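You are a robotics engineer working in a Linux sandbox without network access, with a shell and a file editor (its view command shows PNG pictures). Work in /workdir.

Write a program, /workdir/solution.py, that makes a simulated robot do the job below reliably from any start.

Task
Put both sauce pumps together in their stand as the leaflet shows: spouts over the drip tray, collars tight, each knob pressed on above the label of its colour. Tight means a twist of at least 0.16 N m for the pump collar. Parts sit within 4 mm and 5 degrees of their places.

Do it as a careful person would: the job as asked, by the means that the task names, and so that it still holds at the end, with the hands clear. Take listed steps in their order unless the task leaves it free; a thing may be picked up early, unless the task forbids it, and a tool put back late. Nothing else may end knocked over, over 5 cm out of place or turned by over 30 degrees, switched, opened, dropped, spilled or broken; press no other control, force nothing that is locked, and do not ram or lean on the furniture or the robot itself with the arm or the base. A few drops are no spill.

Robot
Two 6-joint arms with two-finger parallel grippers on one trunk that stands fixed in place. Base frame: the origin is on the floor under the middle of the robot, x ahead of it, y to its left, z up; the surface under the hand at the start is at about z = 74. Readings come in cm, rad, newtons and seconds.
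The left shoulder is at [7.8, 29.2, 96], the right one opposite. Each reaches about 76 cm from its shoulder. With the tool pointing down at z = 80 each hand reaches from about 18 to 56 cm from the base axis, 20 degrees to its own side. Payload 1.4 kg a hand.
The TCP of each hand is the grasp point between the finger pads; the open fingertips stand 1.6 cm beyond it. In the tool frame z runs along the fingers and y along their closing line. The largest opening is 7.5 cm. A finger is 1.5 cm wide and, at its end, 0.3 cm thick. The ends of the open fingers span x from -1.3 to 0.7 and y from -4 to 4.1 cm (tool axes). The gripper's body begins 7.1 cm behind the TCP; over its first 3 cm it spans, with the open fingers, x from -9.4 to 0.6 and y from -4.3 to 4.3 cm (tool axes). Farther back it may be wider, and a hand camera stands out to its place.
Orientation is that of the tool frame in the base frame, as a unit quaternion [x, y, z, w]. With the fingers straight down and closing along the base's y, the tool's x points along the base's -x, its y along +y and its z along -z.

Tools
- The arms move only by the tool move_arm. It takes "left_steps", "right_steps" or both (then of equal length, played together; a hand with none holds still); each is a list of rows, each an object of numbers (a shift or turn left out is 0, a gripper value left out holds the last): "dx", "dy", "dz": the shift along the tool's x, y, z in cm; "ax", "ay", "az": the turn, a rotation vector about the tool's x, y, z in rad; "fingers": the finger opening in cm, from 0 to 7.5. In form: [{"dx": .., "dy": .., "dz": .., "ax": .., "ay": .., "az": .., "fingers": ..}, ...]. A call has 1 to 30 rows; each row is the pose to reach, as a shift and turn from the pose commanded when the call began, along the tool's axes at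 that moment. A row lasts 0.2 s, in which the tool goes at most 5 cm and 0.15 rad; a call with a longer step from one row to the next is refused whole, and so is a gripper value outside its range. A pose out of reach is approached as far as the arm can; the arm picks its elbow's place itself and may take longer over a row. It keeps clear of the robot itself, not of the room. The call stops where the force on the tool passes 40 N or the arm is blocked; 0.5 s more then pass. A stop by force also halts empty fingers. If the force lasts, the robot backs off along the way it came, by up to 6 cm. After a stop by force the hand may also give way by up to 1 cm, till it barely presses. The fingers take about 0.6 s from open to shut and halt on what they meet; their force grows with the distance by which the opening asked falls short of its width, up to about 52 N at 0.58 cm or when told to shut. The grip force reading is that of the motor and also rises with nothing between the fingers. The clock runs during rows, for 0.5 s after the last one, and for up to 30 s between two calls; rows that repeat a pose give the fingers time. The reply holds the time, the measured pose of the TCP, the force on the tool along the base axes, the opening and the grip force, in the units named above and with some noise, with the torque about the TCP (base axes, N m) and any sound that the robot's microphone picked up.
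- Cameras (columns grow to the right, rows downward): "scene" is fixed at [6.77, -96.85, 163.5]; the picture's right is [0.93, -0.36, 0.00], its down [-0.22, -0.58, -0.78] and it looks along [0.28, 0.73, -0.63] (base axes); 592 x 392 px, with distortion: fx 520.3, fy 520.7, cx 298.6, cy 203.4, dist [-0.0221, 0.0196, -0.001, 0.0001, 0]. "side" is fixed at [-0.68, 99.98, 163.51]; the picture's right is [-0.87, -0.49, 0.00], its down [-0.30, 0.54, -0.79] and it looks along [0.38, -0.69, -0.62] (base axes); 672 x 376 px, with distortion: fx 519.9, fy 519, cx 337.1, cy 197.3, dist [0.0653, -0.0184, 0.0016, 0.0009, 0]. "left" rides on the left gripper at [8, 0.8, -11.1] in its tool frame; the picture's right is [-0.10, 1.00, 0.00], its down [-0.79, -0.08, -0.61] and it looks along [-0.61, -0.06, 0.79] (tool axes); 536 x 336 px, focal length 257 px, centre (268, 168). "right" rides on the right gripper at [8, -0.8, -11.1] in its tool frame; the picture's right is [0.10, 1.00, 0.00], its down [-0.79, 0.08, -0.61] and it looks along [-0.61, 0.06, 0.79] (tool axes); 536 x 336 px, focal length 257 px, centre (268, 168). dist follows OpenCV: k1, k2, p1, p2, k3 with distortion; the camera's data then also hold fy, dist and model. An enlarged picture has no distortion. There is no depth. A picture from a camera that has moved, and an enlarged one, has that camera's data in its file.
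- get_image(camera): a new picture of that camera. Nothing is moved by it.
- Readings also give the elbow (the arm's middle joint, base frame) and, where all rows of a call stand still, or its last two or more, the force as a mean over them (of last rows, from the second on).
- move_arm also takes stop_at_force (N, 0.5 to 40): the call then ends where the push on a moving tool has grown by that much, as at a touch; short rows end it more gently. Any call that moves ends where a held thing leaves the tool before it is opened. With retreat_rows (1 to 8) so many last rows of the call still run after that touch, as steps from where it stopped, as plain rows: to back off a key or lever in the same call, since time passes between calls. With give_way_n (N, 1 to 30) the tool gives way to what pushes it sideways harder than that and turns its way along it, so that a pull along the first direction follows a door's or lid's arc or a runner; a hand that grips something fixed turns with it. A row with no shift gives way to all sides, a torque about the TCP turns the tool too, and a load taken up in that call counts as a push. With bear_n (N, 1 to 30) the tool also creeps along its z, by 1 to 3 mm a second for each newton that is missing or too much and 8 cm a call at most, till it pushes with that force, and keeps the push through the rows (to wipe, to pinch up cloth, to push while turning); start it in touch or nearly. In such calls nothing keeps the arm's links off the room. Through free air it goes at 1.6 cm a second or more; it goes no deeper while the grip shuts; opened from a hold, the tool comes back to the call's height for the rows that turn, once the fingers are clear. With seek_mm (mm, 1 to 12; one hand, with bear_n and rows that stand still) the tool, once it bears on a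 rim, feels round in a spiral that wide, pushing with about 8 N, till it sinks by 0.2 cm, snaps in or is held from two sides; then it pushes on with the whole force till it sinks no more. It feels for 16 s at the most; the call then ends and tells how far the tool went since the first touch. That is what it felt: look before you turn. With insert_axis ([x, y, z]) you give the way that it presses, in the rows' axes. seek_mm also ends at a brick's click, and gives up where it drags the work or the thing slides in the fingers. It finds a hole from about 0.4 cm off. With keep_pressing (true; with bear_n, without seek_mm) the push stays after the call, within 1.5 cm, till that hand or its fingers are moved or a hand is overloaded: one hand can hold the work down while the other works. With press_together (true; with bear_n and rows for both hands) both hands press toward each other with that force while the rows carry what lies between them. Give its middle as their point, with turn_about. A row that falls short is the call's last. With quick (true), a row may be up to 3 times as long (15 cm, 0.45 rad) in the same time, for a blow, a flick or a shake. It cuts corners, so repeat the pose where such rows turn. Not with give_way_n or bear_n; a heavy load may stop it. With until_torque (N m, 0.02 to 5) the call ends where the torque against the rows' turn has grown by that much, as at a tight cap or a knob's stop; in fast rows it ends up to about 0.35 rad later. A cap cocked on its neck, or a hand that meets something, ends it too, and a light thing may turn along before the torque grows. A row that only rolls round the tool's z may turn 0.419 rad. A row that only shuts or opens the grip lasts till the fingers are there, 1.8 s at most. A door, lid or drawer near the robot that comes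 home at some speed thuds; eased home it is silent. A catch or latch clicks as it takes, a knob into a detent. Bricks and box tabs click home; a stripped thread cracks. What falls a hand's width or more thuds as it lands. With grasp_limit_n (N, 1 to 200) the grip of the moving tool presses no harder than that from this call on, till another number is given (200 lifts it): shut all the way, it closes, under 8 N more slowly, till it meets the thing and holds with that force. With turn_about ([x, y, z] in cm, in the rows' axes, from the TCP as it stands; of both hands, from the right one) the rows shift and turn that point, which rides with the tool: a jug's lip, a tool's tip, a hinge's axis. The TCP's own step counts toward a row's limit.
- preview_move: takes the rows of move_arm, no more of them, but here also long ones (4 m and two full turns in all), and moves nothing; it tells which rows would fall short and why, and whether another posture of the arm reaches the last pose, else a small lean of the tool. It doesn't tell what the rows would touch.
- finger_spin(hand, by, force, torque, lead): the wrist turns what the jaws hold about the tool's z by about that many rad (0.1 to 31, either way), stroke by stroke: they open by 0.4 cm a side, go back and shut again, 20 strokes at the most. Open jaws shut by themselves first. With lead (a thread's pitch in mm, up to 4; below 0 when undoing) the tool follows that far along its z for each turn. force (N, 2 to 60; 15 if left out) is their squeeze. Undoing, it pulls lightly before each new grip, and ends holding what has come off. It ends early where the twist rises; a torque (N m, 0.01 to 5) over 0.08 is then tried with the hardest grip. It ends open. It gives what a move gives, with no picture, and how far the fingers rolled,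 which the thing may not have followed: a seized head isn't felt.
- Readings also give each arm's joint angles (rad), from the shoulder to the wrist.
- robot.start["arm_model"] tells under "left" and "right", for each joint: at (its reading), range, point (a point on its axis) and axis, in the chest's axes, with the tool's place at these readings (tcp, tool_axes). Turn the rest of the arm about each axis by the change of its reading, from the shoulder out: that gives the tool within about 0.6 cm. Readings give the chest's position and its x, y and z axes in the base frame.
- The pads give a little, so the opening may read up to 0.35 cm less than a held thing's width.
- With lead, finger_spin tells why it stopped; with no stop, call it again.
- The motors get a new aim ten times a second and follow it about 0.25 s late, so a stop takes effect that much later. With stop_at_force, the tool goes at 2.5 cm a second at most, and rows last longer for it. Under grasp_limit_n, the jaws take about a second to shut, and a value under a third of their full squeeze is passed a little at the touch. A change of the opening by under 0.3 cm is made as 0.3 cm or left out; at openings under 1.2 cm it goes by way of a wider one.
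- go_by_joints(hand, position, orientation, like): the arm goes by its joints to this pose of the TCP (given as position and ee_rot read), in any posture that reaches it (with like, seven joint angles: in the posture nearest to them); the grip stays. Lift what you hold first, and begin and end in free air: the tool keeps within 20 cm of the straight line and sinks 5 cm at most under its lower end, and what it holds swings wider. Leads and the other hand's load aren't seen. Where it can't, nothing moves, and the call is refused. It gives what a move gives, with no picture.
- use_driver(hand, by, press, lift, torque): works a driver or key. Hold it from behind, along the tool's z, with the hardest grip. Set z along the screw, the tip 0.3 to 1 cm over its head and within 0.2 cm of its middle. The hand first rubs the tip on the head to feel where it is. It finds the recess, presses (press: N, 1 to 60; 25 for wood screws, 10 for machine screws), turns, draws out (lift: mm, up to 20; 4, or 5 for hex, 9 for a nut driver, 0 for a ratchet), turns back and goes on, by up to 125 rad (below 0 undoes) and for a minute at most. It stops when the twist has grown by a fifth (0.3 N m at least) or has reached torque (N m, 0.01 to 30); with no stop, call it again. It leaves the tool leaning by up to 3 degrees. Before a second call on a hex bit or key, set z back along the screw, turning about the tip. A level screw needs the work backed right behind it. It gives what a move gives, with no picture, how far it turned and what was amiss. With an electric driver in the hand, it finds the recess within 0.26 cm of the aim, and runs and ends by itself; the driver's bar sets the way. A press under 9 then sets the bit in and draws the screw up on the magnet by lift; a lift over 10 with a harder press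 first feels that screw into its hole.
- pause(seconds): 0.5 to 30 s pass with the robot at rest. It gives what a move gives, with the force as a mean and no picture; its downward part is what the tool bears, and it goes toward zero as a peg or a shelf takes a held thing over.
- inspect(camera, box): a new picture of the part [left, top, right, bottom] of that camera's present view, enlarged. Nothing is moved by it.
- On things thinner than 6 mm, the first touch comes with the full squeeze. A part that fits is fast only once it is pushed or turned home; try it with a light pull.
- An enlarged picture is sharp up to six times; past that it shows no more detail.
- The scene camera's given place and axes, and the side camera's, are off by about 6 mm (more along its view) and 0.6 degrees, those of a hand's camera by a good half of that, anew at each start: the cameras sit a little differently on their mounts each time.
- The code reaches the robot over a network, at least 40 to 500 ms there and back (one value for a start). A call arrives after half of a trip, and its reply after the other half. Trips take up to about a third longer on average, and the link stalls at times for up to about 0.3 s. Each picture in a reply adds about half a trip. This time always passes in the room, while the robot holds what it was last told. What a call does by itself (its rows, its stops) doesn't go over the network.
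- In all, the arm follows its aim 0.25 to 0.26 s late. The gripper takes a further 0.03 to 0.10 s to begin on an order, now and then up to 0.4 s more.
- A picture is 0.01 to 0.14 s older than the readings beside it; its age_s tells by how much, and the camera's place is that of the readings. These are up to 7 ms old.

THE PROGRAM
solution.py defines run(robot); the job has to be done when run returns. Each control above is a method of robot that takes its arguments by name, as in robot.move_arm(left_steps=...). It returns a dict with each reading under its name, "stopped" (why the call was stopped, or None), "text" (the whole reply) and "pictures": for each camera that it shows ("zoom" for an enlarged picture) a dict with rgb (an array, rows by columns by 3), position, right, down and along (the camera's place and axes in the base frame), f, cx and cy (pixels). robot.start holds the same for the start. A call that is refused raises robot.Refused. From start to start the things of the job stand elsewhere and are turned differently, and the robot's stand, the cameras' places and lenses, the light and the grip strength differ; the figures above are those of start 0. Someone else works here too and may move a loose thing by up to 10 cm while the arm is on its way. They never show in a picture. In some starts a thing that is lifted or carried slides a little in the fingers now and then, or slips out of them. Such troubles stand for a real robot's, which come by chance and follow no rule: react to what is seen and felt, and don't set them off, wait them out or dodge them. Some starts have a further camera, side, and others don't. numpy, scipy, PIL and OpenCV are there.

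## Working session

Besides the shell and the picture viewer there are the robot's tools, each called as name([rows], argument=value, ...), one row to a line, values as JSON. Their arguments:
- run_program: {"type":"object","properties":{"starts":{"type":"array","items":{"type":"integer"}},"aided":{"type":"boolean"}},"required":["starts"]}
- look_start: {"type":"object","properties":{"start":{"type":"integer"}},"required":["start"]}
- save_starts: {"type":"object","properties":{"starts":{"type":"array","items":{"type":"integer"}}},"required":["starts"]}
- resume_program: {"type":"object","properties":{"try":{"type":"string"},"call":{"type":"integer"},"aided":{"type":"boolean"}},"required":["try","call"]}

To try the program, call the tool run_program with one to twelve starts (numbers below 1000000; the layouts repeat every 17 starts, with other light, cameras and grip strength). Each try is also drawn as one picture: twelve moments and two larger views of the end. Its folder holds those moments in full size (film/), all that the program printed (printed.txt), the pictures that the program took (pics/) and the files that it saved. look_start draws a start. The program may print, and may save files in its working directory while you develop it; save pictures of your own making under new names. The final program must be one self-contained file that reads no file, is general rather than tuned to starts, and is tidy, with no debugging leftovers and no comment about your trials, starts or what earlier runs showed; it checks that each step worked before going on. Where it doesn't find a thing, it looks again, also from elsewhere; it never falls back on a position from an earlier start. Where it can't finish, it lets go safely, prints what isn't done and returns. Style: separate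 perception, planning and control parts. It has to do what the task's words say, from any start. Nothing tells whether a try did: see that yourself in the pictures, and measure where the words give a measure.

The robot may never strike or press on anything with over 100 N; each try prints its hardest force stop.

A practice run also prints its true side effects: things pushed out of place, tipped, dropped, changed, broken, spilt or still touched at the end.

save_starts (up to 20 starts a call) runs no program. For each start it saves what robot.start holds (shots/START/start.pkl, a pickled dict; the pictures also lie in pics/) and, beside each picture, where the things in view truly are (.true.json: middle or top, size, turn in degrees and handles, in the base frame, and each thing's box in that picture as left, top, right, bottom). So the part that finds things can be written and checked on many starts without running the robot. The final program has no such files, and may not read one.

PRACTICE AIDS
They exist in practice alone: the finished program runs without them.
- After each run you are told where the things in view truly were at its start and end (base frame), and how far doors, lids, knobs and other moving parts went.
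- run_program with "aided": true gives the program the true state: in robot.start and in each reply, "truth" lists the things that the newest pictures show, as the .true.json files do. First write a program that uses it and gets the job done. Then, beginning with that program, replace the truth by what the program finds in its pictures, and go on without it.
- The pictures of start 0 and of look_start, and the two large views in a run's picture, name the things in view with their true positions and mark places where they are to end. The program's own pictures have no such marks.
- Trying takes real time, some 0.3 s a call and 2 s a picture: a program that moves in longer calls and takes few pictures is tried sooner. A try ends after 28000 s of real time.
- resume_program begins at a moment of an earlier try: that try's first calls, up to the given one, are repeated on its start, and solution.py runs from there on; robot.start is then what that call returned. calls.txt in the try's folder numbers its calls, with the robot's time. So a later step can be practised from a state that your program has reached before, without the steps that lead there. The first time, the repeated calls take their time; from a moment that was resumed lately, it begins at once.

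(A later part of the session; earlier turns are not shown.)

```bash
cd /workdir; cat src/j_skills.py
```

```text
from i_control import *  # build:drop
TR = []  # build:drop

# ---------------------------------------------------------------- skills: looking round


class Lost(Trouble):
    """A thing is not where it was thought to be."""

    def __init__(self, thing):
        super().__init__(f"the {thing.kind} is not where it was")
        self.thing = thing


class Moved(Trouble):
    """A thing was found a little way off, so that the plan for it no longer holds."""


def around(frame, radius, low, high):
    return apply(frame, [(x, y, z) for x in (-radius, radius) for y in (-radius, radius) for z in (low, high)])


class Worker:
    """Both arms and all cameras."""

    VIEWS = ((30, 34, 101, 0, 10), (44, 20, 100, -25, 14), (54, 36, 98, 5, 25))
    MORE_VIEWS = ((36, 12, 100, -55, 10), (52, 22, 97, -50, 35), (32, 40, 98, -45, 30), (44, 40, 99, 20, 14), (24, 24, 98, -10, 8))

    def __init__(self, world):
        self.world, self.finder = world, Finder(world)
        self.arms = {hand: Arm(world, hand) for hand in world.hands.values()}
        self.fixed_cameras = [camera for camera in world.cameras.values() if camera.carrier is None]
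        self.snapped = set()

    def log(self, *what):  # build:drop
        pass  # build:drop

    def park(self, hand, busy=()):
        """Draw the hand back, with its camera on the stand; or aside, if the other hand needs room for the poses busy."""
        base = hand.kinematics.base * [1, 1, 0]
        position = base + [19.8, 3 * hand.side, 96]
        toward = next((stand.position for stand in self.world.of_kind("stand")), (55, 0, 0)) - position
        goal = pose(position, tool_rotation(math.atan2(toward[1], toward[0]), 0.87))
        other, q = self.other(hand), hand.rough_joints(goal)
        postures = [other.rough_joints(shifted(T, rise * UP)) for T in busy for rise in (0, 6, 12)]
        if any(posture is not None and arms_apart(hand, q, other, posture) < 15 for posture in postures):
            goal = flat_pose(*base, 0.9 * hand.side) @ pose(-base) @ goal
        if gap(goal, hand.T)[0] > 4:
            self.arms[hand].travel(goal, fingers=OPEN)

    def other(self, hand):
        return next(other for other in self.arms if other is not hand)

    def park_all(self):
        for hand in sorted(self.arms, key=lambda hand: hand.T[1, 3] * hand.side):
            self.park(hand)

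    def make_room(self, hand, *goals):
        self.park(self.other(hand), [hand.T, *goals])

    def survey_from_afar(self):
        for camera in self.fixed_cameras:
            for middle in (-26, 26):
                self.finder.survey(camera, np.array(lattice((26, 55, 84), middle + np.array([-28, 0, 28]), TABLE + 3)))

    def visit(self, hand, views, until):
        for x, y, z, heading, pitch in views:
            if until():
                break
            try:
                self.arms[hand].travel(pose((x, y * hand.side, z), tool_rotation(math.radians(heading * hand.side), math.radians(pitch))))
            except Trouble:
                continue
            self.finder.survey(self.world.cameras[hand.name])
        self.park(hand)

    def explore(self):
        """The first look round: it finds the things and the obstacles, and how the arms and cameras truly stand."""
        for hand in self.arms:
            self.world.find_fingers(hand)
        self.park_all()
        self.survey_from_afar()
        for hand in self.arms:
            self.visit(hand, self.VIEWS, until=lambda: False)
            self.finder.survey(self.world.cameras[hand.name])
        self.world.ground.explain(self.world.things)
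        self.search(lambda: not self.finder.missing() and self.finder.labels_read())

    def search(self, found):
        """Look from ever more places until found() holds."""
        if found():
            return
        self.park_all()
        for (stray, poses), camera in itertools.product(dict(self.finder.strays).items(), self.world.cameras.values()):
            if stray in self.finder.strays:
                self.finder.survey(camera, around(flat_pose(*poses[-1][:2, 3], TABLE), 14, 0, 8))
        if not found():
            self.survey_from_afar()
        for views in (self.VIEWS, self.MORE_VIEWS):
            for hand in self.arms:
                self.visit(hand, views, until=found)
        self.world.ground.explain(self.world.things)

    def look_again(self, things):
        """Check the obstacles and these loose things anew, from all sides."""
        self.search(lambda: False)
        for thing in things:
            self.find_again(thing)

    def review(self, views, things):
        """Fit parts that a touch may have moved within their play."""
        def loosen(scale):
            for thing in things:
                thing.jolt(thing.T, scale * np.array(PLAY.get(thing.kind, np.zeros(6))))
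        return self.world.refit(views, things, loosen)

    def locate(self, views, thing, frame, sigmas):
        """Find a thing that may have moved by about sigmas, along and about the axes of frame."""
        support = self.world.refit(views, [thing], lambda scale: thing.jolt(frame, scale * np.array(sigmas)))
        if support.get(thing, 1) < 0.42:
            raise Lost(thing)

    def find_again(self, thing):
        """See that a loose thing is still about where it was."""
        views = self.world.views(thing.points())
        self.world.fit(views, [other for other in self.world.things if other is not thing])
        self.locate(views, thing, flat_pose(*thing.position), [0.1, 0.1, 0, 0, 0, 0.015 * thing.shows_yaw()])

    def take_stock(self, things):
        """Glance over these loose things; one is gone if the bare table shows where it stood."""
        views = self.world.views(np.vstack([thing.points() for thing in things]), self.fixed_cameras) if things else {}
        support = self.world.fit(views, things + self.world.of_kind("stand"))
        for thing in things:
            if support.get(thing, 1) < 0.5 and any(Sight(self.world, *view).shows_table_at(thing.points()) for view in views.items()):
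                raise Lost(thing)

    def hover(self, hand, thing, tool, rise, opening):
        """Bring the hand over the pose tool (in the thing's frame), and see that all is still as planned."""
        planned, arm = thing.T, self.arms[hand]
        arm.travel(shifted(thing.T @ tool, rise * UP), fingers=opening)
        self.find_again(thing)
        self.take_stock([other for other in self.world.of_kind("rack", *SUPPORTS) if other.carrier is None and other is not thing])
        if gap(planned, thing.T)[0] > 1.2:
            raise Moved(f"the {thing.kind} has moved")
        arm.settle(shifted(thing.T @ tool, rise * UP), within=0.15, rounds=3)

    def draw_nearer(self, thing, pull):
        """Slide a thing out from where it can't be grasped; it has to be searched for afterwards."""
        hand, arm = pull.hand, self.arms[pull.hand]
        self.make_room(hand, thing.T @ pull.tool)
        self.hover(hand, thing, pull.tool, 3, 0.0)
        start = thing.T @ pull.tool
        arm.settle(shifted(start, 0.5 * UP), within=0.12, rounds=3)
        arm.bear(start, 1, apply(start, PAD))
        self.log("pressed", TR, (inverse(start) @ hand.T)[:3, 3])  # build:drop
        arm.sweep([shifted(start, s * pull.shift) for s in np.linspace(0, 1, 24)], -1.0 * UP)
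        self.log("pulled", hand.T[:3, 3] - start[:3, 3], pull.shift)  # build:drop
        arm.glide(shifted(hand.T, 4 * UP), 0.8)
        self.finder.lose(thing, shifted(thing.T, pull.shift))


PLAY = {"jar": [0.06, 0.06, 0.004, 0.001, 0.001, 0.008], "lid": [0.04, 0.04, 0.015, 0.002, 0.002, 0.01],
        "barrel": [0.01, 0.01, 0.015, 0.002, 0.002, 0], "plunger": [0.01, 0.01, 0.02, 0.004, 0.004, 0],
        "collar": [0.02, 0.02, 0.05, 0.005, 0.005, 0], "knob": [0.03, 0.03, 0.03, 0.005, 0.005, 0]}


# ---------------------------------------------------------------- skills: carrying and fitting


def heading_of(tool):
    return math.atan2(-tool[0, 1], tool[1, 1])


class Carry:
    """One hand takes a thing, brings it to a socket, fits it there and lets go."""

    SLIP = [0.2, 0.01, 0.2, 0.005, 0.04, 0.005]

    def __init__(self, worker, thing, transfer):
        self.worker, self.world, self.thing = worker, worker.world, thing
        self.hand, self.arm, self.grasp = transfer.hand, worker.arms[transfer.hand], transfer.pick
        self.origin = Socket(thing.kind, None, thing.position, rest=pose(rotation=thing.T[:3, :3]))
        self.aim(transfer.socket, transfer.place.tool)

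    def aim(self, socket, tool):
        self.socket, self.placing = socket, socket.seat() @ tool

    def run(self):
        self.worker.make_room(self.hand, self.thing.T @ self.grasp.tool, self.placing)
        self.take()
        self.bring()
        self.insert()
        if self.thing.kind == "knob" and self.socket.support is not None:
            self.press()
        self.let_go()
        self.check()

    def rise(self, tool):
        """How far the hand has to go up from this pose for its fingers to be clear of the thing."""
        return max(0.0, self.thing.points()[:, 2].max() - apply(tool, (0, 0, 1.6))[2]) + 2.2

    def take(self):
        thing, hand, arm, hold = self.thing, self.hand, self.arm, self.grasp.hold
        tool = lambda: thing.T @ self.grasp.tool
        self.worker.hover(hand, thing, self.grasp.tool, self.rise(tool()), hold.opening)
        arm.glide(tool())
        self.world.fit(self.world.views(thing.points(), [self.world.cameras[hand.name]]), [thing])
        arm.settle(tool(), within=0.1, rounds=4)
        arm.set_fingers(0)
        self.worker.log("closed", hand.opening, TR)  # build:drop
        if not self.holds():
            raise Trouble(f"the fingers missed the {thing.kind}")
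        self.attach()
        arm.glide(shifted(hand.T, 4 * UP), 1.0, tremor=0)

    def holds(self):
        return -0.4 < self.hand.opening - self.grasp.hold.width < 0.25 and self.hand.opening > 0.1

    def attach(self):
        """The pads have centred and squared the thing."""
        thing, hand, hold = self.thing, self.hand, self.grasp.hold
        thing.hand_to(hand, np.zeros(6))
        pads, into = hand.T @ pose(PAD), thing.value
        thing.jolt(pads, [0.06, 0.3, 0.06, 0.05, 0.012, 0.05])
        rows = thing.motion_in(hand, pads)
        matrix, residual = [rows[1]], [-apply(into, self.grasp.contact[:3, 3])[1]]
        for line in [UP] + [cross(self.grasp.tool[:3, 1], UP)] * bool(hold.headings):
            matrix.append(cross(into[:3, :3] @ line, [0, 1, 0]) @ rows[3:])
            residual.append(-into[1, :3] @ line)
        self.world.belief.measure(np.array(matrix), np.array(residual), [0.04, 0.012, 0.015][:len(matrix)])

    def look(self):
        """See from all sides where the socket is, and where the thing sits in the fingers now."""
        if not self.holds():
            raise Lost(self.thing)
        views = self.world.views(self.scene())
        self.worker.review(views, self.socket.supports())
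        self.worker.locate(views, self.thing, self.hand.T @ pose(PAD), self.SLIP)
        self.worker.log("in hand", (self.thing.value @ self.grasp.tool)[:3, 3], np.degrees(rotvec(self.thing.value @ self.grasp.tool)))  # build:drop

    def tool(self, height, offset=np.eye(4)):
        """The hand's pose that has the thing this high over its seat."""
        goal, out = shifted(self.socket.seat() @ offset, height * UP), inverse(self.thing.value)
        if self.thing.shape.period == 0:
            goal = goal @ flat_pose(0, 0, 0, heading_of(inverse(goal) @ self.placing) - heading_of(out))
        return goal @ out

    def off_seat(self):
        return inverse(self.socket.seat()) @ self.thing.T

    def height(self):
        return self.thing.position[2] - self.socket.seat()[2, 3]

    def scene(self):
        """The points worth a close look: the thing and the socket's mouth."""
        socket, shape = self.socket, self.thing.shape
        mouth = socket.tip + socket.depth
        return np.vstack([self.thing.points(), around(socket.seat(), 0.6 * shape.radius if shape.period else 3, mouth - 3, mouth)])

    def line_up(self, height, offset=np.eye(4)):
        """Look from all sides, then steer the thing's tip to this height over the seat."""
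        self.look()
        self.arm.settle(self.tool(height, offset), apply(self.thing.value, self.socket.tip * UP), 0.07)
        self.worker.log("lined up", TR, self.off_seat()[:3, 3], 10 * self.thing.doubt(self.socket.support, self.thing.T)[:3])  # build:drop

    def bring(self):
        socket, arm = self.socket, self.arm
        mouth = socket.tip + socket.depth
        arm.travel(shifted(self.tool(mouth + 2.5), socket.standoff), self.thing)
        self.worker.make_room(self.hand, self.tool(0))
        self.look()
        near = shifted(self.tool(mouth + 0.8), 0.3 * socket.standoff)
        arm.glide(near)
        arm.learn(near)
        if socket.support is not None:
            self.line_up(mouth + 0.5)
        if socket.tip:
            arm.settle(self.tool(socket.depth + 0.5), apply(self.thing.value, socket.tip * UP), 0.07)

    def sink(self, offset):
        """Let the thing down step by step; returns whether it got to its seat."""
        arm, depth = self.arm, self.socket.depth
        while self.height() > 0.15:
            before = self.height()
            step = 0.8 if before > depth - 0.4 else min(2.0, before + 0.2)
            arm.glide(self.tool(before - step, offset), 0.4)
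            self.worker.log("down", self.off_seat()[:3, 3], step)  # build:drop
            if before - self.height() < 0.6 * step and self.height() > 0.15:
                before = self.height()
                arm.bear(self.tool(before - 0.15, offset), 3, self.thing.position)
                self.worker.log("bear", self.off_seat()[:3, 3])  # build:drop
                if before - self.height() < 0.25:
                    return self.height() < self.socket.slack
        arm.bear(self.tool(self.height() - 0.1, offset), 3, self.thing.position)
        return True

    def insert(self):
        offset = np.eye(4)
        for miss in range(7):
            if self.sink(offset) or self.socket.support is None:
                return
            height = self.height() + 0.6
            self.arm.glide(self.tool(height))
            size, angle = 0.06 * min(miss, 3), 2.4 * miss
            offset = flat_pose(size * math.cos(angle), size * math.sin(angle), 0, 0.07 * size * (-1) ** miss)
            self.line_up(height, offset)
        raise Trouble(f"the {self.thing.kind} does not go in")

    def press(self):
        """Push straight down, ever harder, until the thing snaps home."""
        for newtons in (17, 22, 28):
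            if self.arm.push(self.thing.position, newtons):
                return self.worker.snapped.add(self.socket.support)
            self.line_up(self.height())
        raise Trouble(f"the {self.thing.kind} does not snap on")

    def let_go(self):
        self.arm.glide(self.hand.T)
        self.thing.hand_to(self.socket.support, np.zeros(6))
        self.arm.set_fingers(self.grasp.hold.opening)
        self.arm.glide(shifted(self.hand.T, self.rise(self.hand.T) * UP), 0.8)

    def check(self):
        """See where the thing has come to rest."""
        thing, socket = self.thing, self.socket
        sway, upright = np.array([0.12, 0.12, 0.25, 0.03, 0.03, 0.015 * bool(thing.shape.period)]), not tilt_of(socket.rest)
        if upright and socket.support is None:
            thing.jolt(thing.T, 3 * sway)
            self.rest([0.02, 0.003, 0.003])
            sway[2:5] = 0
        views = self.world.views(self.scene())
        self.worker.review(views, socket.supports())
        self.worker.locate(views, thing, thing.T, sway)
        self.worker.log("released", self.off_seat()[:3, 3], np.degrees(rotvec(self.off_seat())))  # build:drop
        if upright and socket.holds(thing):
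            self.rest([0.3 * socket.slack, 0.015, 0.015])

    def rest(self, sigmas):
        """The thing stands level in its seat."""
        off, frame = self.off_seat(), pose(self.thing.position, self.socket.seat()[:3, :3])
        rows = self.thing.motion_in(self.socket.support, frame)[2:5]
        self.world.belief.measure(rows, np.array([-off[2, 3], off[1, 2], -off[0, 2]]), sigmas)

    def put_aside(self):
        """Set the held thing down, by feel, on a free place or else where it came from."""
        relief, thing, options = Relief(self.world), self.thing, [(9.0, self.origin, self.grasp.tool)]
        for spot in table_spots(thing, relief):
            for heading in [self.grasp.heading] if thing.shape.period else np.radians(range(-60, 61, 20)):
                tool = flat_pose(0, 0, 0, heading - self.grasp.heading) @ self.grasp.tool
                options.append((grasp_cost(self.hand, relief, spot.T @ tool, self.grasp.hold, 6), spot.socket, tool))
        for cost, socket, tool in sorted(options, key=lambda option: option[0]):
            self.aim(socket, tool)
            if math.isfinite(cost) and plan_path(self.world, self.hand, self.tool(3), thing):
                self.arm.travel(self.tool(3), thing)
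                self.arm.settle(self.tool(1), within=0.15, rounds=2)
                self.insert()
                return self.let_go()
        raise Trouble(f"there is no place to set the {thing.kind} down")


# ---------------------------------------------------------------- skills: screwing


class Screwing:
    """Turns a collar down with a grip so light that the fingers slip once it is tight, then tests the twist."""

    LEAD, HOME = 0.31, 1.7
    LIGHT_GRIP, FIRM_GRIP, TEST_TWIST, LEAST_TWIST = 10.0, 25.0, 0.42, 0.3

    def __init__(self, worker, collar, lid, axis):
        self.worker, self.world, self.collar, self.lid, self.axis = worker, worker.world, collar, lid, axis
        self.hold = HOLDS["collar"][0]
        sweep = best_sweep(self.world, collar, apply(lid.T, (NECK_X, 0, self.HOME)))
        if sweep is None:
            raise Trouble("no hand can turn the collar")
        self.hand, self.pitch, self.first, self.last = sweep
        self.arm, self.middle = worker.arms[self.hand], (self.first + self.last) / 2
        self.stack = [collar, lid, lid.carrier, lid.carrier.carrier]
        self.worker.log("sweep", self.hand.name, np.degrees(sweep[1:]))  # build:drop

    def tool(self, heading, position=None):
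        return flat_pose(*(self.collar.position if position is None else position)) @ Grasp(self.hold, heading, self.pitch).tool

    def on_axis(self, turned=0.0):
        """Where the collar belongs in the stand, at the height it has after turning by so much."""
        return np.append(self.axis()[:2], self.collar.position[2] + self.LEAD * turned / (2 * math.pi))

    def height(self):
        return apply(inverse(self.lid.T), self.collar.position)[2]

    def look(self, everyone=True):
        cameras = None if everyone else [self.world.cameras[self.hand.name]]
        self.worker.review(self.world.views(around(self.collar.T, 6, -2, 4), cameras), self.stack)

    def approach(self):
        self.worker.make_room(self.hand, self.tool(self.first), self.tool(self.last))
        self.arm.travel(shifted(self.tool(self.middle), 5 * UP), fingers=self.hold.opening)
        self.look()
        self.arm.settle(shifted(self.tool(self.middle), 5 * UP), within=0.2, rounds=2)
        self.arm.glide(self.tool(self.middle))

    def leave(self):
        self.swing_to(self.middle)
        self.arm.glide(shifted(self.hand.T, 6 * UP), 0.8)
        self.look()

    def swing_to(self, heading):
        now = heading_of(self.hand.T)
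        if abs(heading - now) > 0.1:
            self.arm.follow([self.tool(h) for h in np.linspace(now, heading, 2 + int(abs(heading - now) / 0.1))[1:]])

    def grip(self, heading, newtons):
        self.swing_to(heading)
        self.arm.settle(self.tool(heading), within=0.15, rounds=3)
        self.arm.set_fingers(0, newtons)
        if abs(self.hand.opening - self.hold.width) > 0.4:
            raise Trouble("the fingers missed the collar")

    def release(self):
        self.arm.glide(self.hand.T)
        self.arm.set_fingers(self.hold.opening)

    def stroke(self, start, end, grip, push):
        self.grip(start, grip)
        headings = np.linspace(start, end, 2 + int(abs(end - start) / 0.08))
        drift = (self.collar.position - self.on_axis()) * np.linspace(1, -3, len(headings)).clip(0)[:, None]
        self.arm.sweep([self.tool(h, self.on_axis(h - start) + d) for h, d in zip(headings, drift)], -push * UP)
        self.release()
        sinking = self.LEAD * (end - start) / (2 * math.pi)
        self.collar.nudge(np.array([0, 0, max(sinking, min(0, self.HOME - self.height())), 0, 0, 0]))
        self.look(everyone=False)
        self.worker.log("stroke", TR, "grip %.0f height %.2f" % (grip, self.height()), self.collar.position - self.on_axis())  # build:drop

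    def withstands(self):
        """Whether the collar, firmly held, twice bears a good twist without giving way."""
        self.grip(self.middle + 0.15, self.FIRM_GRIP)
        at, twists = self.collar.position, []
        while len(twists) < 6 and min(twists[-2:] + [len(twists) - 1]) < self.LEAST_TWIST:
            self.arm.glide(self.tool(heading_of(self.hand.T)), wrench=(0, 0, -2, 0, 0, -self.TEST_TWIST), at=at)
            twists.append(-self.arm.wrench(at)[5])
            TR.append(round(self.arm.reply[self.hand.name + "_wrist_torque"][2], 2))  # build:drop
        self.worker.log("twists", np.array(twists), TR[-len(twists):])  # build:drop
        self.release()
        self.look()
        return min(twists[-2:]) >= self.LEAST_TWIST

    def tighten(self):
        self.collar.hand_to(self.lid, np.zeros(6))
        self.approach()
        grip, heights = self.LIGHT_GRIP, [self.height()]
        for count in range(60):
            home = self.height() < self.HOME + 0.04
            self.stroke(self.first, max(self.last, self.first - 0.9) if home else self.last, grip, 4 if self.height() > 2.1 else 2)
            if count % 5 == 4:
                self.look()
            heights.append(self.height())
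            if home or self.stalled(heights):
                heights = [self.height()]
                if not self.withstands():
                    grip = min(1.15 * grip, 1.6 * self.LIGHT_GRIP)
                elif self.height() > self.HOME + 0.2:
                    self.back_off()
                else:
                    return self.straighten()
        raise Trouble("the collar does not get tight")

    def stalled(self, heights):
        """Whether the last turn has failed to bring the collar down."""
        strokes = 1 + int(5 / (self.first - self.last))
        return len(heights) > strokes and heights[-1 - strokes] - heights[-1] < 0.08

    def back_off(self):
        """Undo a collar that has jammed on its way."""
        for _ in range(1 + int(5 / (self.first - self.last))):
            self.stroke(self.last, self.first, self.FIRM_GRIP, 1)

    def astray(self):
        """How far the pump is from the middle of its bay, and by how much it is turned."""
        return np.linalg.norm(self.collar.position - self.on_axis()), wrap(yaw_of(self.lid.T) - yaw_of(self.stack[-1].T))

    def is_straight(self):
        shift, turn = self.astray()
        self.worker.log("astray", round(shift, 2), round(math.degrees(turn), 1), self.collar.position - self.on_axis())  # build:drop
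        return shift < 0.15 and abs(turn) < 0.03

    def straighten(self):
        """Bring the pump back to the middle of its play, by the collar."""
        for _ in range(4):
            if self.is_straight():
                break
            self.grip(self.middle, self.LIGHT_GRIP)
            self.look()
            before, at = self.hand.T, self.collar.position
            goal = flat_pose(*self.on_axis(), -self.astray()[1]) @ pose(-at) @ before
            self.arm.settle(goal, apply(inverse(before), at), 0.07, 4)
            self.worker.log("centred", TR)  # build:drop
            moved = self.hand.T @ inverse(before)
            self.arm.set_fingers(self.hold.opening)
            self.lid.value = inverse(self.lid.carrier.T) @ flat_pose(*apply(moved, at)[:2], at[2], yaw_of(moved)) @ pose(-at) @ self.lid.T
            self.lid.jolt(self.collar.T, [0.1, 0.1, 0, 0, 0, 0.025])
            self.look()
        self.leave()
```

```bash
cd /workdir; cat /tmp/mock1.txt | cut -c1-200
```

```text
150 FAIL no way was found to bring a tray to its place stand [61. -4.] moves 0 t3 tray[77. 27.] barrel[ 78. -41.] | 
151 ok stand [57.  6.] moves 14 t20 jar[ 49. -18.] lid[52. 43.] barrel[67. 31.] collar[69. 37.] | 
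152 ok stand [62. -9.] moves 15 t29  | 
```

```bash
cd /workdir; cat src/h_planning.py
```

```text
from g_search import *  # build:drop

# ---------------------------------------------------------------- planning: room for the hand


class Relief:
    """The height of all that stands on the table, grown by several margins."""

    CELL, CORNER, CELLS = Ground.CELL / 2, Ground.CORNER, Ground.CELLS * 2
    MARGINS = (0.1, 0.3, 0.6, 1.0, 1.8)

    def __init__(self, world, without=(), extra=()):
        bodies = [t for t in world.things if t not in without and not in_hand(t)] + list(extra)
        height, self.table = (layer.repeat(2, 0).repeat(2, 1) for layer in (world.ground.heights, world.ground.bare))
        height[:int((PLATFORM_FRONT - self.CORNER[0]) / self.CELL) + 1] = PLATFORM_TOP
        for body in bodies:
            points = apply(body.T, body.shape.surface(0.2 if body.shape.radius < 18 else 0.4))
            np.maximum.at(height, self.cells(points), points[:, 2])
        self.layers, self.costs = [], {}
        for margin in self.MARGINS:
            size = 2 * int(margin / self.CELL) + 1
            self.layers.append(cv2.dilate(height, cv2.getStructuringElement(cv2.MORPH_ELLIPSE, (size, size))))
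        self.room = None

    def cells(self, points):
        return tuple(np.clip(((points[:, :2] - self.CORNER) / self.CELL).astype(int), 0, self.CELLS - 1).T)

    def table_room(self):
        """For each cell, how far the bare table reaches round it."""
        if self.room is None:
            bare = (self.layers[1] < TABLE) & self.table
            self.room = self.CELL * cv2.distanceTransform(bare.astype(np.uint8), cv2.DIST_L2, 5)
        return self.room

    def headroom(self, points, level):
        """For each point, how high it is over whatever stands within that level's margin."""
        return points[:, 2] - self.layers[level][self.cells(points)]

    def clearance(self, points, may_skim):
        """The widest margin that the points keep; those marked may pass close over things."""
        cells, kept = self.cells(points), 0.0
        for margin, layer in zip(self.MARGINS, self.layers):
            if np.any(points[:, 2] - np.where(may_skim, 0.05, margin) < np.maximum(layer[cells], TABLE)):
                break
            kept = margin
        return kept


def in_hand(thing):
    while isinstance(thing, Thing):
        thing = thing.carrier
    return thing is not None


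@functools.lru_cache(maxsize=64)
def hand_cloud(opening, side):
    """Points on the hand, densest at the fingertips."""
    shape = hand_shape(opening, side)
    fine, coarse = shape.surface(0.3), shape.surface(0.9)
    return np.vstack([fine[fine[:, 2] > -1.5], coarse[coarse[:, 2] <= -1.5]])


def arm_spheres(hand, q):
    """Centres of spheres, 5 cm in radius, that cover the forearm, the wrist and the hand."""
    p, _, T = hand.kinematics.joints_in_space(q)
    s = np.linspace(0, 1, 6)[:, None]
    return np.vstack([p[2] + s * (p[3] - p[2]), p[4], apply(T, [(-4.4, 0, -17), (-4.4, 0, -10), (-3, 0, -4), (6, 0, -11)])])


BALL = 5 * unit([(x, y, -z) for x in (-1, 0, 1) for y in (-1, 0, 1) for z in (0.1, 1)])


def arms_apart(hand, q, other, other_q):
    return np.linalg.norm(arm_spheres(hand, q)[:, None] - arm_spheres(other, other_q), axis=2).min()


def arm_cloud(hand, q):
    return (arm_spheres(hand, q)[:8, None] + BALL).reshape(-1, 3)


def ease(hand, q):
    """How comfortably the arm takes this posture: the least room, in rad, that a joint has left."""
    return -1.0 if q is None else min(hand.kinematics.margin(q), 0.5 * (q[2] - hand.kinematics.stretched) - 0.1)


# ---------------------------------------------------------------- planning: grasps


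class Hold:
    """A way to hold a kind of thing that stands upright.

    The pads close on the vertical line through at, and the fingertips reach down to the height tips.
    headings are the directions, in the thing's frame, in which the hand may lean; None means any.
    """

    def __init__(self, at, tips, width, opening, headings=None):
        self.at, self.tips, self.width, self.opening, self.headings = at, tips, width, opening, headings

    def position(self, R, pitch):
        return np.append(self.at - (R @ PAD)[:2], self.tips + 1.6 * math.cos(pitch) + 0.45 * math.sin(pitch))


class CrossHold:
    """A way to hold a round thing from any direction: at a level on its axis, with the fingertips reaching past it."""

    def __init__(self, level, past, width, opening):
        self.level, self.past, self.width, self.opening, self.headings = level, past, width, opening, None

    def position(self, R, pitch):
        bite = np.clip((self.past - 0.68 * abs(math.cos(pitch))) / max(abs(math.sin(pitch)), 0.1), -0.2, 0.8)
        return self.level * UP - R @ (-0.22, 0, 1.6 - bite)


PAD = np.array([-0.45, 0.0, 0.35])
HOLDS = {
    "tray": [Hold((x, 0), 0.6, 0.38, 2.0, (heading,)) for heading, x in ((0, -0.4), (math.pi, 0.4))],
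    "jar": [Hold((0, y), 5.7, 0.3, 2.2, (0, math.pi)) for y in (-4.33, 4.33)]
    + [Hold((x, 0), 5.7, 0.3, 2.2, (-math.pi / 2, math.pi / 2)) for x in (-5.33, 5.33)],
    "lid": [Hold((NECK_X, 0), 1.35, 3.5, 5.2)],
    "barrel": [Hold((0, 0), 8.85, 3.38, 5.2)],
    "plunger": [Hold((0, 0), 11.0, 1.02, 3.0)],
    "collar": [Hold((0, 0), 0.55, 4.6, 6.2)],
    "knob": [Hold((0, 0), 1.2, 3.8, 5.6)],
}
CROSS_HOLDS = {
    "barrel": [CrossHold(9.4, 1.1, 3.38, 5.2)],
    "plunger": [CrossHold(9.5, 0.52, 1.02, 3.0), CrossHold(2.0, 0.75, 1.88, 3.6)],
    "collar": [CrossHold(1.4, 0.9, 4.6, 6.2)],
    "knob": [CrossHold(2.1, 1.0, 3.8, 5.6)],
}
TIGHT_HOLDS = {
    "lid": [Hold((NECK_X, 0), 1.7, 3.5, 4.3)],
    "barrel": [Hold((0, 0), 9.0, 3.38, 4.2)],
    "collar": [Hold((0, 0), 1.2, 4.6, 5.4)],
    "knob": [Hold((0, 0), 1.6, 3.8, 4.6)],
}
PITCHES = [math.radians(p) for p in range(-10, 72, 4)]
ALL_PITCHES = [math.radians(p) for p in range(-177, 180, 6)]


class Grasp:
    """A hold with the hand's heading and pitch; tool is the hand's pose in the thing's frame."""

    def __init__(self, hold, heading, pitch):
        self.hold, self.heading, self.pitch = hold, heading, pitch
        R = tool_rotation(heading, pitch)
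        self.tool = pose(hold.position(R, pitch), R)
        self.contact = self.tool @ pose(PAD)


@functools.lru_cache(maxsize=None)
def grasps_for(kind, hold, pitch):
    """All grasps with this hold and pitch in which the hand itself keeps off the thing."""
    shape = SHAPES[kind]
    tests = [(cloud[cloud[:, 2] < depth], room) for cloud, depth, room in (
        (hand_cloud(hold.opening, 1), 2, 0.15), (hand_cloud(hold.width, -1), -3.5, 0.05), (hand_cloud(hold.opening, -1), -6, 0.5))]
    clear = lambda grasp: all(shape.distance(apply(grasp.tool, cloud)).min() > room for cloud, room in tests)
    grasps = [Grasp(hold, heading, pitch) for heading in hold.headings or np.radians(np.arange(0, 360, 10))]
    if shape.period == 0:
        return grasps if clear(grasps[0]) else []
    return [grasp for grasp in grasps if clear(grasp)]


LEAST_COST = 1.1


def grasp_cost(hand, relief, T, hold, rise):
    """What speaks against the hand being at T with this hold and going straight up from there; inf if it can't."""
    q, cloud = hand.rough_joints(T), hand_cloud(hold.opening, hand.side)
    clearance = relief.clearance(apply(T, cloud), cloud[:, 2] > -0.5) if ease(hand, q) >= 0.04 else 0
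    room = min(ease(hand, q), ease(hand, hand.rough_joints(shifted(T, rise * UP)))) if clearance else 0
    if room < 0.04 or relief.headroom(arm_cloud(hand, q), -1).min() < 0:
        return math.inf
    across = max(0.0, -hand.side * T[1, 3] - 12)
    return 0.6 / clearance + 0.35 / min(room, 0.45) + 0.4 * abs(q[4] - math.pi / 2) + 0.06 * across


class Station:
    """A pose of a thing, with the cost of each grasp on it there."""

    def __init__(self, kind, T, relief, rise=6.0, socket=None):
        self.kind, self.T, self.relief, self.rise, self.socket, self.costs = kind, T, relief, rise, socket, {}
        self.fallen = tilt_of(T) > 0.8

    def options(self, hand, hold, pitch):
        if (hand, hold, pitch) not in self.costs:
            self.costs[hand, hold, pitch] = np.array([self.cost(hand, grasp) for grasp in grasps_for(self.kind, hold, pitch)])
        return self.costs[hand, hold, pitch]

    def cost(self, hand, grasp):
        T, known = self.T @ grasp.tool, self.relief.costs
        fitting = self.socket is not None and self.socket.support is not None
        if T[2, 2] > 0.1 or abs(T[2, 1]) > 0.35 or fitting and grasp.hold not in HOLDS[self.kind]:
            return math.inf
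        key = hand, grasp.hold, self.rise, np.rint(T * 97).astype(int).tobytes()
        if key not in known:
            passed = [T] if self.socket is None else [shifted(T, shift) for shift in self.socket.way_in()]
            known[key] = max(grasp_cost(hand, self.relief, at, grasp.hold, self.rise) for at in passed) + 4 * T[2, 1] ** 2
        return known[key]

    def holds(self):
        """The holds and pitches to try here, and what each hold costs; a tight one only brings a thing out."""
        if self.fallen:
            return dict.fromkeys(CROSS_HOLDS.get(self.kind, ()), 0.0), ALL_PITCHES
        return dict.fromkeys(HOLDS[self.kind], 0.0) | dict.fromkeys(TIGHT_HOLDS.get(self.kind, ()), 1.5), PITCHES

    def least_cost(self, hands):
        """The cost of the best grasp on the thing here."""
        (holds, pitches), least = self.holds(), math.inf
        for hold, pitch, hand in itertools.product(holds, pitches[::2], hands):
            if least > holds[hold] + LEAST_COST + 0.2:
                least = min(least, holds[hold] + self.options(hand, hold, pitch).min(initial=math.inf))
        return least


# ---------------------------------------------------------------- planning: where things go, and by which route


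class Socket:
    """A place for a thing: its point at the height tip meets the point mouth of the support, then sinks by depth.

    It is first lowered at standoff from there (support's axes); rest is the way it lies, if not upright.
    """

    SLACK = {"collar": 0.45, "knob": 0.35, "lid": 0.22}

    def __init__(self, kind, support, mouth, depth=0.0, tip=0.0, yaw=0.0, standoff=(0, 0, 0), rest=np.eye(4)):
        self.kind, self.support, self.mouth, self.depth, self.tip, self.yaw = kind, support, mouth, depth, tip, yaw
        self.standoff, self.rest, self.slack = self.frame()[:3, :3] @ standoff, rest, self.SLACK.get(kind, 0.3)

    def frame(self):
        return np.eye(4) if self.support is None else self.support.T

    def seat(self):
        frame = self.frame()
        return flat_pose(*(apply(frame, self.mouth) - (self.tip + self.depth) * UP), yaw_of(frame) + self.yaw) @ self.rest

    def way_in(self):
        """The shifts from the seat at which the thing goes down."""
        return [np.zeros(3)] + [self.standoff + self.depth * UP] * bool(self.standoff.any())

    def holds(self, thing):
        off = inverse(self.seat()) @ thing.T
        square = tilt_of(off) < 0.045 and abs(yaw_of(off)) < 0.15 if thing.shape.period else tilt_of(off) < 0.1
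        return square and abs(off[2, 3]) < self.slack and np.hypot(*off[:2, 3]) < 0.6

    def station(self, relief):
        return Station(self.kind, self.seat(), relief, max(6.0, self.tip + self.depth + 3), self)

    def supports(self):
        chain, thing = [], self.support
        while thing is not None:
            chain.append(thing)
            thing = thing.carrier
        return chain


SUPPORTS = {"tray": "stand", "jar": "stand", "lid": "jar", "barrel": "lid", "plunger": "barrel", "collar": "plunger",
            "knob": "plunger"}


def sockets_for(kind, side, support):
    """The places, all equally good, that the leaflet gives a thing on this support."""
    if kind == "tray":
        return [Socket(kind, support, (LEDGE_X, 0, 1.16), 1.16 - STAND_FLOOR, yaw=yaw, standoff=(-2, 0, 0))
                for yaw in (0, math.pi)]
    if kind == "jar":
        return [Socket(kind, support, (0, side * BAY_Y, 5.58), 5.58 - STAND_FLOOR, yaw=yaw) for yaw in (0, math.pi)]
    if kind == "lid":
        return [Socket(kind, support, (0, 0, 7.98), 0.71, yaw=math.pi * (support.T[0, 0] < 0))]
    mouth, depth, tip = {"barrel": ((NECK_X, 0, NECK_TOP), 8.78, 0), "plunger": ((0, 0, 10.13), 9.53, 0),
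                         "collar": ((0, 0, 13.4), 3.3, 2.33), "knob": ((0, 0, 13.4), 1.1, 0)}[kind]
    return [Socket(kind, support, mouth, depth, tip)]


def table_spots(thing, relief, most=8, rest=np.eye(4)):
    """Roomy places on the table where the thing can be set down, at several turns."""
    grid = np.array([(x, y, TABLE) for x in np.arange(30, 66, 1.5) for y in np.arange(-45, 46, 1.5)])
    room = relief.table_room()[relief.cells(grid)]
    at, period = HOLDS[thing.kind][0].at if thing.kind == "lid" else (0, 0), thing.shape.period
    yaws = np.arange(0, period - 0.01, math.radians(20 if period > 4 else 15)) if period else [0.0]
    if tilt_of(rest) > 0:
        yaws = np.radians(np.arange(0, 360, 45))
    cloud, spots = apply(rest, thing.shape.surface(1.0)), []
    merit = np.minimum(room, thing.shape.radius + 6) - 0.08 * np.abs(grid[:, 0] - 47) - 99 * (room < 3.5)
    for _ in range(most):
        k = merit.argmax()
        if merit[k] < 0:
            break
        for T in (flat_pose(*grid[k], yaw) @ pose((-at[0], -at[1], 0)) for yaw in yaws):
            if relief.table_room()[relief.cells(apply(T, cloud))].min() > 1.2:
                spots.append(Socket(thing.kind, None, T[:3, 3], yaw=yaw_of(T), rest=rest).station(relief))
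        merit[np.linalg.norm(grid - grid[k], axis=1) < 9] = -99
    return spots


class Transfer:
    """One hand takes a thing with the grasp pick and sets it into the socket with the grasp place."""

    def __init__(self, cost, hand=None, pick=None, place=None, socket=None):
        self.cost, self.hand, self.pick, self.place, self.socket = cost, hand, pick, place, socket


def best_transfer(hands, source, targets, failed=()):
    """The cheapest transfer to one of the targets; those that resemble a failed one cost more."""
    best, kind = Transfer(math.inf), source.kind
    holds, pitches = source.holds()
    for hold, pitch, hand in itertools.product(holds, sorted(pitches, key=lambda pitch: abs(pitch - 0.65)), hands):
        extra = sum(0.5 + 1.5 * math.exp(-abs(pitch - old.pick.pitch) / 0.12) for old in failed if old.hand is hand)
        extra += holds[hold] + (0 if source.fallen else 4 * (pitch - 0.65) ** 2)
        if extra + 2 * LEAST_COST > best.cost:
            continue
        grasps, picks = grasps_for(kind, hold, pitch), source.options(hand, hold, pitch)
        for target in targets if picks.min(initial=math.inf) + extra + LEAST_COST < best.cost else ():
            places = target.options(hand, hold, pitch)
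            i, j = (picks.argmin(), places.argmin()) if SHAPES[kind].period == 0 else [(picks + places).argmin()] * 2
            if picks[i] + places[j] + extra < best.cost:
                best = Transfer(picks[i] + places[j] + extra, hand, grasps[i], grasps[j], target.socket)
    return best


def best_chain(hands, source, stops, targets, failed, enough):
    """The cheapest way to the targets, directly or, if that costs more than enough, by one of the stops()."""
    route = [best_transfer(hands, source, targets, failed)]
    cost = route[0].cost
    if cost > enough:
        firsts = [(best_transfer(hands, source, [stop], failed), stop) for stop in stops()]
        for first, stop in sorted(firsts, key=lambda pair: pair[0].cost):
            if first.cost + 2.5 < cost:
                last = best_transfer(hands, stop, targets)
                if first.cost + last.cost + 0.5 < cost:
                    route, cost = [first, last], first.cost + last.cost + 0.5
    return route if math.isfinite(cost) else []


def best_route(world, thing, sockets, without=(), failed=()):
    """The transfers that bring the thing to one of the sockets, or a fallen one upright; empty if there are none."""
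    hands, relief = list(world.hands.values()), Relief(world, [thing, *without])
    source = Station(thing.kind, thing.T, relief)
    if source.fallen:
        stops = lambda: [spot for rest in FALLEN.get(thing.kind, ())[:1] for spot in table_spots(thing, relief, 6, rest)]
        return best_chain(hands, source, stops, table_spots(thing, relief, 12), failed, 9.0)
    return best_chain(hands, source, lambda: table_spots(thing, relief), [socket.station(relief) for socket in sockets], failed, 5.5)


def finished_pumps(stand):
    """The bodies that will hinder the hands once the pumps are put together, and the tray on its way in."""
    ledge = sockets_for("tray", 0, stand)[0]
    bodies = [Body(SHAPES["tray"], shifted(ledge.seat(), 1.5 * ledge.standoff))]
    for side in HANDS.values():
        parts = {"stand": stand}
        for kind in ("jar", "lid", "barrel", "plunger"):
            parts[kind] = Body(SHAPES[kind], sockets_for(kind, side, parts[SUPPORTS[kind]])[0].seat())
        bodies += [parts["jar"], parts["lid"], parts["plunger"]]
    return bodies


def gets_shut_in(world, thing):
    """Whether the finished pumps would leave little room to take a thing from where it stands."""
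    stand, loose = world.of_kind("stand")[0], world.of_kind(*SUPPORTS)
    now, later = (Station(thing.kind, thing.T, Relief(world, loose, extra)).least_cost(world.hands.values())
                  for extra in ((), finished_pumps(stand)))
    return later > 3 and (later > now + 0.5 or math.isinf(now) and gap(thing.T, stand.T)[0] < 20)


def way_aside(world, thing, without=(), failed=()):
    """The transfers that bring the thing to some free place on the table; empty if there are none."""
    source = Station(thing.kind, thing.T, Relief(world, [thing, *without]))
    if source.fallen:
        return best_route(world, thing, [], without, failed)
    spots = table_spots(thing, Relief(world, extra=finished_pumps(world.of_kind("stand")[0])))
    return best_chain(list(world.hands.values()), source, list, spots, failed, math.inf)


class Pull:
    """The shut fingers hook into a thing's hole with the pose tool (in its frame) and draw it along the table by shift."""

    HOLES = {"lid": ((NECK_X, 0, NECK_TOP), 1.35), "collar": ((0, 0, 2.77), 0.58)}
    SHUT = Hold((0, 0), 0, 0, 0.0)

    def __init__(self, hand, tool, shift):
        self.hand, self.tool, self.shift = hand, tool, shift


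def hooked(thing, R):
    """The pose with this rotation at which the shut fingers rest in the thing's hole, and how deep."""
    (middle, radius), tips = Pull.HOLES[thing.kind], fingertips().surface(0.1) @ R.T
    options = []
    for ahead in np.linspace(-0.3, 0.5, 5):
        shift = ahead * unit(R[:, 2] * [1, 1, 0]) - R @ (-0.22, 0, 1.6) * [1, 1, 0]
        lowest = tips[np.linalg.norm((tips + shift)[:, :2], axis=1) > radius - 0.05, 2].min()
        options.append((lowest - tips[:, 2].min(), pose(apply(thing.T, middle) + shift - lowest * UP, R)))
    return max(options, key=lambda option: option[0])


def useful_shifts(world, thing, relief):
    """Ways to slide a thing over what it stands on to where it can be grasped, the best first, with their costs."""
    points, found = apply(thing.T, thing.shape.surface(0.6)), []
    is_free = lambda shift, length: (relief.headroom(points + shift, min(3, int(length / 1.3))).min() > -0.25
                                     and relief.table[relief.cells(points + shift)].all())
    for angle in np.radians(np.arange(0, 360, 20)):
        way = np.array([math.cos(angle), math.sin(angle), 0])
        for length in itertools.takewhile(lambda length: is_free(length * way, length), range(1, 17)):
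            if length in (1, 2, 4, 7, 10, 13, 16):
                cost = Station(thing.kind, shifted(thing.T, length * way), relief).least_cost(world.hands.values())
                found += [(cost + 0.05 * length + 1 / length, length * way)] * math.isfinite(cost)
                if cost < LEAST_COST + 0.3:
                    break
    return sorted(found, key=lambda option: option[0])


def best_pull(world, thing, without=()):
    """The best way to draw a thing out from where no hand can grasp it, or None."""
    hands, relief, best = world.hands.values(), Relief(world, [thing, *without]), (math.inf, None)
    if thing.kind not in Pull.HOLES or tilt_of(thing.T) > 0.05 or Station(thing.kind, thing.T, relief).least_cost(hands) < 4:
        return None
    shifts, both_ways = useful_shifts(world, thing, relief)[:6], lambda *sizes: {way * size for size in sizes for way in (1, -1)}
    poses = itertools.product(hands, both_ways(0, 0.25, 0.5, 0.7), PITCHES[7:19], both_ways(0, 0.25, 0.5, 1, 1.5))
    for hand, turn, pitch, roll in poses if shifts else ():
        away, cloud = thing.position - hand.kinematics.base, hand_cloud(0.0, hand.side)
        depth, T = hooked(thing, tool_rotation(math.atan2(away[1], away[0]) + turn, pitch) @ rot((0, 0, roll)))
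        cost = grasp_cost(hand, relief, T, Pull.SHUT, 3) - 5 * min(depth, 0.9) if depth > 0.35 else math.inf
        if cost < best[0] and thing.shape.distance(apply(inverse(thing.T) @ T, cloud[cloud[:, 2] < -1.5])).min() > 0.25:
            for there, shift in shifts:
                total = cost + there + max(grasp_cost(hand, relief, shifted(T, s * shift), Pull.SHUT, 3) for s in (0.2, 0.4, 0.7, 1))
                best = min(best, (total, Pull(hand, inverse(thing.T) @ T, shift)), key=lambda option: option[0])
    return best[1]


def stands_under(thing, socket):
    """Whether the thing is in the way of one that is let down into the socket."""
    seated = apply(socket.seat(), SHAPES[socket.kind].surface(1.0))
    apart = thing.points()[:, None] - np.vstack([seated + shift for shift in socket.way_in()])
    return bool(np.any((np.hypot(apart[..., 0], apart[..., 1]) < 1.3) & (apart[..., 2] > -0.5)))


def best_sweep(world, collar, home):
    """The hand, its pitch and the headings between which it can best turn the collar, down to the position home."""
    station, best = Station("collar", flat_pose(*home), Relief(world, [collar]), 3), (-math.inf, None)
    hold = HOLDS["collar"][0]
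    for hand in world.hands.values():
        for pitch in PITCHES:
            costs = sorted((wrap(g.heading), c) for g, c in zip(grasps_for("collar", hold, pitch), station.options(hand, hold, pitch)))
            first = None
            for heading, cost in costs:
                first = None if cost > 5 else heading if first is None else first
                if first is not None and heading > first + 0.3:
                    low = max(first, heading - 1.6)
                    merit = heading - low - 0.5 * pitch - 0.1 * abs(heading + low)
                    above = shifted(station.T @ Grasp(hold, (heading + low) / 2, pitch).tool, 7 * UP)
                    if merit > best[0] and ease(hand, hand.rough_joints(above)) > 0.04:
                        best = merit, (hand, pitch, heading, low)
    return best[1]


# ---------------------------------------------------------------- planning: paths


def joint_line(a, b, step=0.05):
    return [a + s * (b - a) for s in np.linspace(0, 1, 2 + int(np.abs(b - a).max() / step))[1:]]


def straight_path(hand, start, end, step=1.0):
    """Joint readings that take the hand along a straight line, or None."""
    distance, angle = gap(start, end)
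    path = [hand.joints_for(blend(start, end, s)) for s in np.linspace(0, 1, 2 + int(max(distance, 25 * angle) / step))[1:]]
    return None if any(hand.kinematics.margin(q) < 0.005 for q in path) else path


def plan_path(world, hand, goal, held=None, fingers=None):
    """Up, across and down to the goal, clear of everything: the three legs, or None if there is no such way.

    The fingers go across at the narrower of their present and their new opening.
    """
    relief, openings = Relief(world), [hand.opening, hand.opening if fingers is None else fingers]
    load = [] if held is None else [apply(held.value, held.shape.surface(1.2))]
    before, after, narrow = (np.vstack([hand_shape(round(opening), hand.side).surface(1.6), *load])
                             for opening in (*openings, min(openings)))
    others = np.vstack([arm_spheres(other, other.q) for other in world.hands.values() if other is not hand])
    apart = lambda q: np.linalg.norm(arm_spheres(hand, q)[:, None] - others, axis=2).min()
    least = min(11.5, apart(hand.q) - 1)

    def free(q, level, cloud, over=1.5):
        points = np.vstack([apply(hand.pose_at(q), cloud), arm_cloud(hand, q)])
        return points[:, 2].min() > TABLE + over and relief.headroom(points, level).min() > over and apart(q) > least

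    def ladder(T, cloud):
        """Postures from T straight up and, where the arm's reach ends, back towards its shoulder."""
        rungs, back = [hand.joints_for(T)], unit((hand.kinematics.base - T[:3, 3]) * [1, 1, 0])
        for step in [2 * UP] * 15 + [1.5 * (UP + back)] * 6:
            q = hand.joints_for(shifted(T, step))
            if hand.kinematics.margin(q) > 0.02 and len(rungs) < 16 and (step[2] == 2 or free(q, 0, cloud, 0.3)):
                rungs, T = rungs + [q], shifted(T, step)
        return rungs

    def exits(rungs, level, cloud):
        return [rungs[:k + 1] for k, q in enumerate(rungs) if free(q, level, cloud) and free(q, level, narrow)]

    if hand.kinematics.margin(hand.joints_for(goal)) < 0.005 or hand.joints_for(hand.T) is None:
        return None
    ladders = ladder(hand.T, before), ladder(goal, after)
    for level in (4, 3, 2, 1):
        ups, downs = exits(ladders[0], level, before), exits(ladders[1], level, after)
        pairs = [(ups[min(k, len(ups) - 1)], downs[min(k, len(downs) - 1)]) for k in (0, 1, 2, 4, 6, 9, 15)] if ups and downs else []
        for arch, (up, down) in itertools.product((0, 0.25, 0.5, 0.8), pairs):
            across = joint_line(up[-1], down[-1], 0.03)
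            bow = arch * np.abs(np.sin(np.linspace(0, math.pi, len(across) + 1)[1:])) ** 0.7
            across = [q + b * np.array([0, -0.8, 0, 0.3, 0, 0]) for q, b in zip(across, bow)]
            if all(hand.kinematics.margin(q) > 0.004 and free(q, level, narrow) for q in across):
                return up[1:], across, down[-2::-1]
    return None
```

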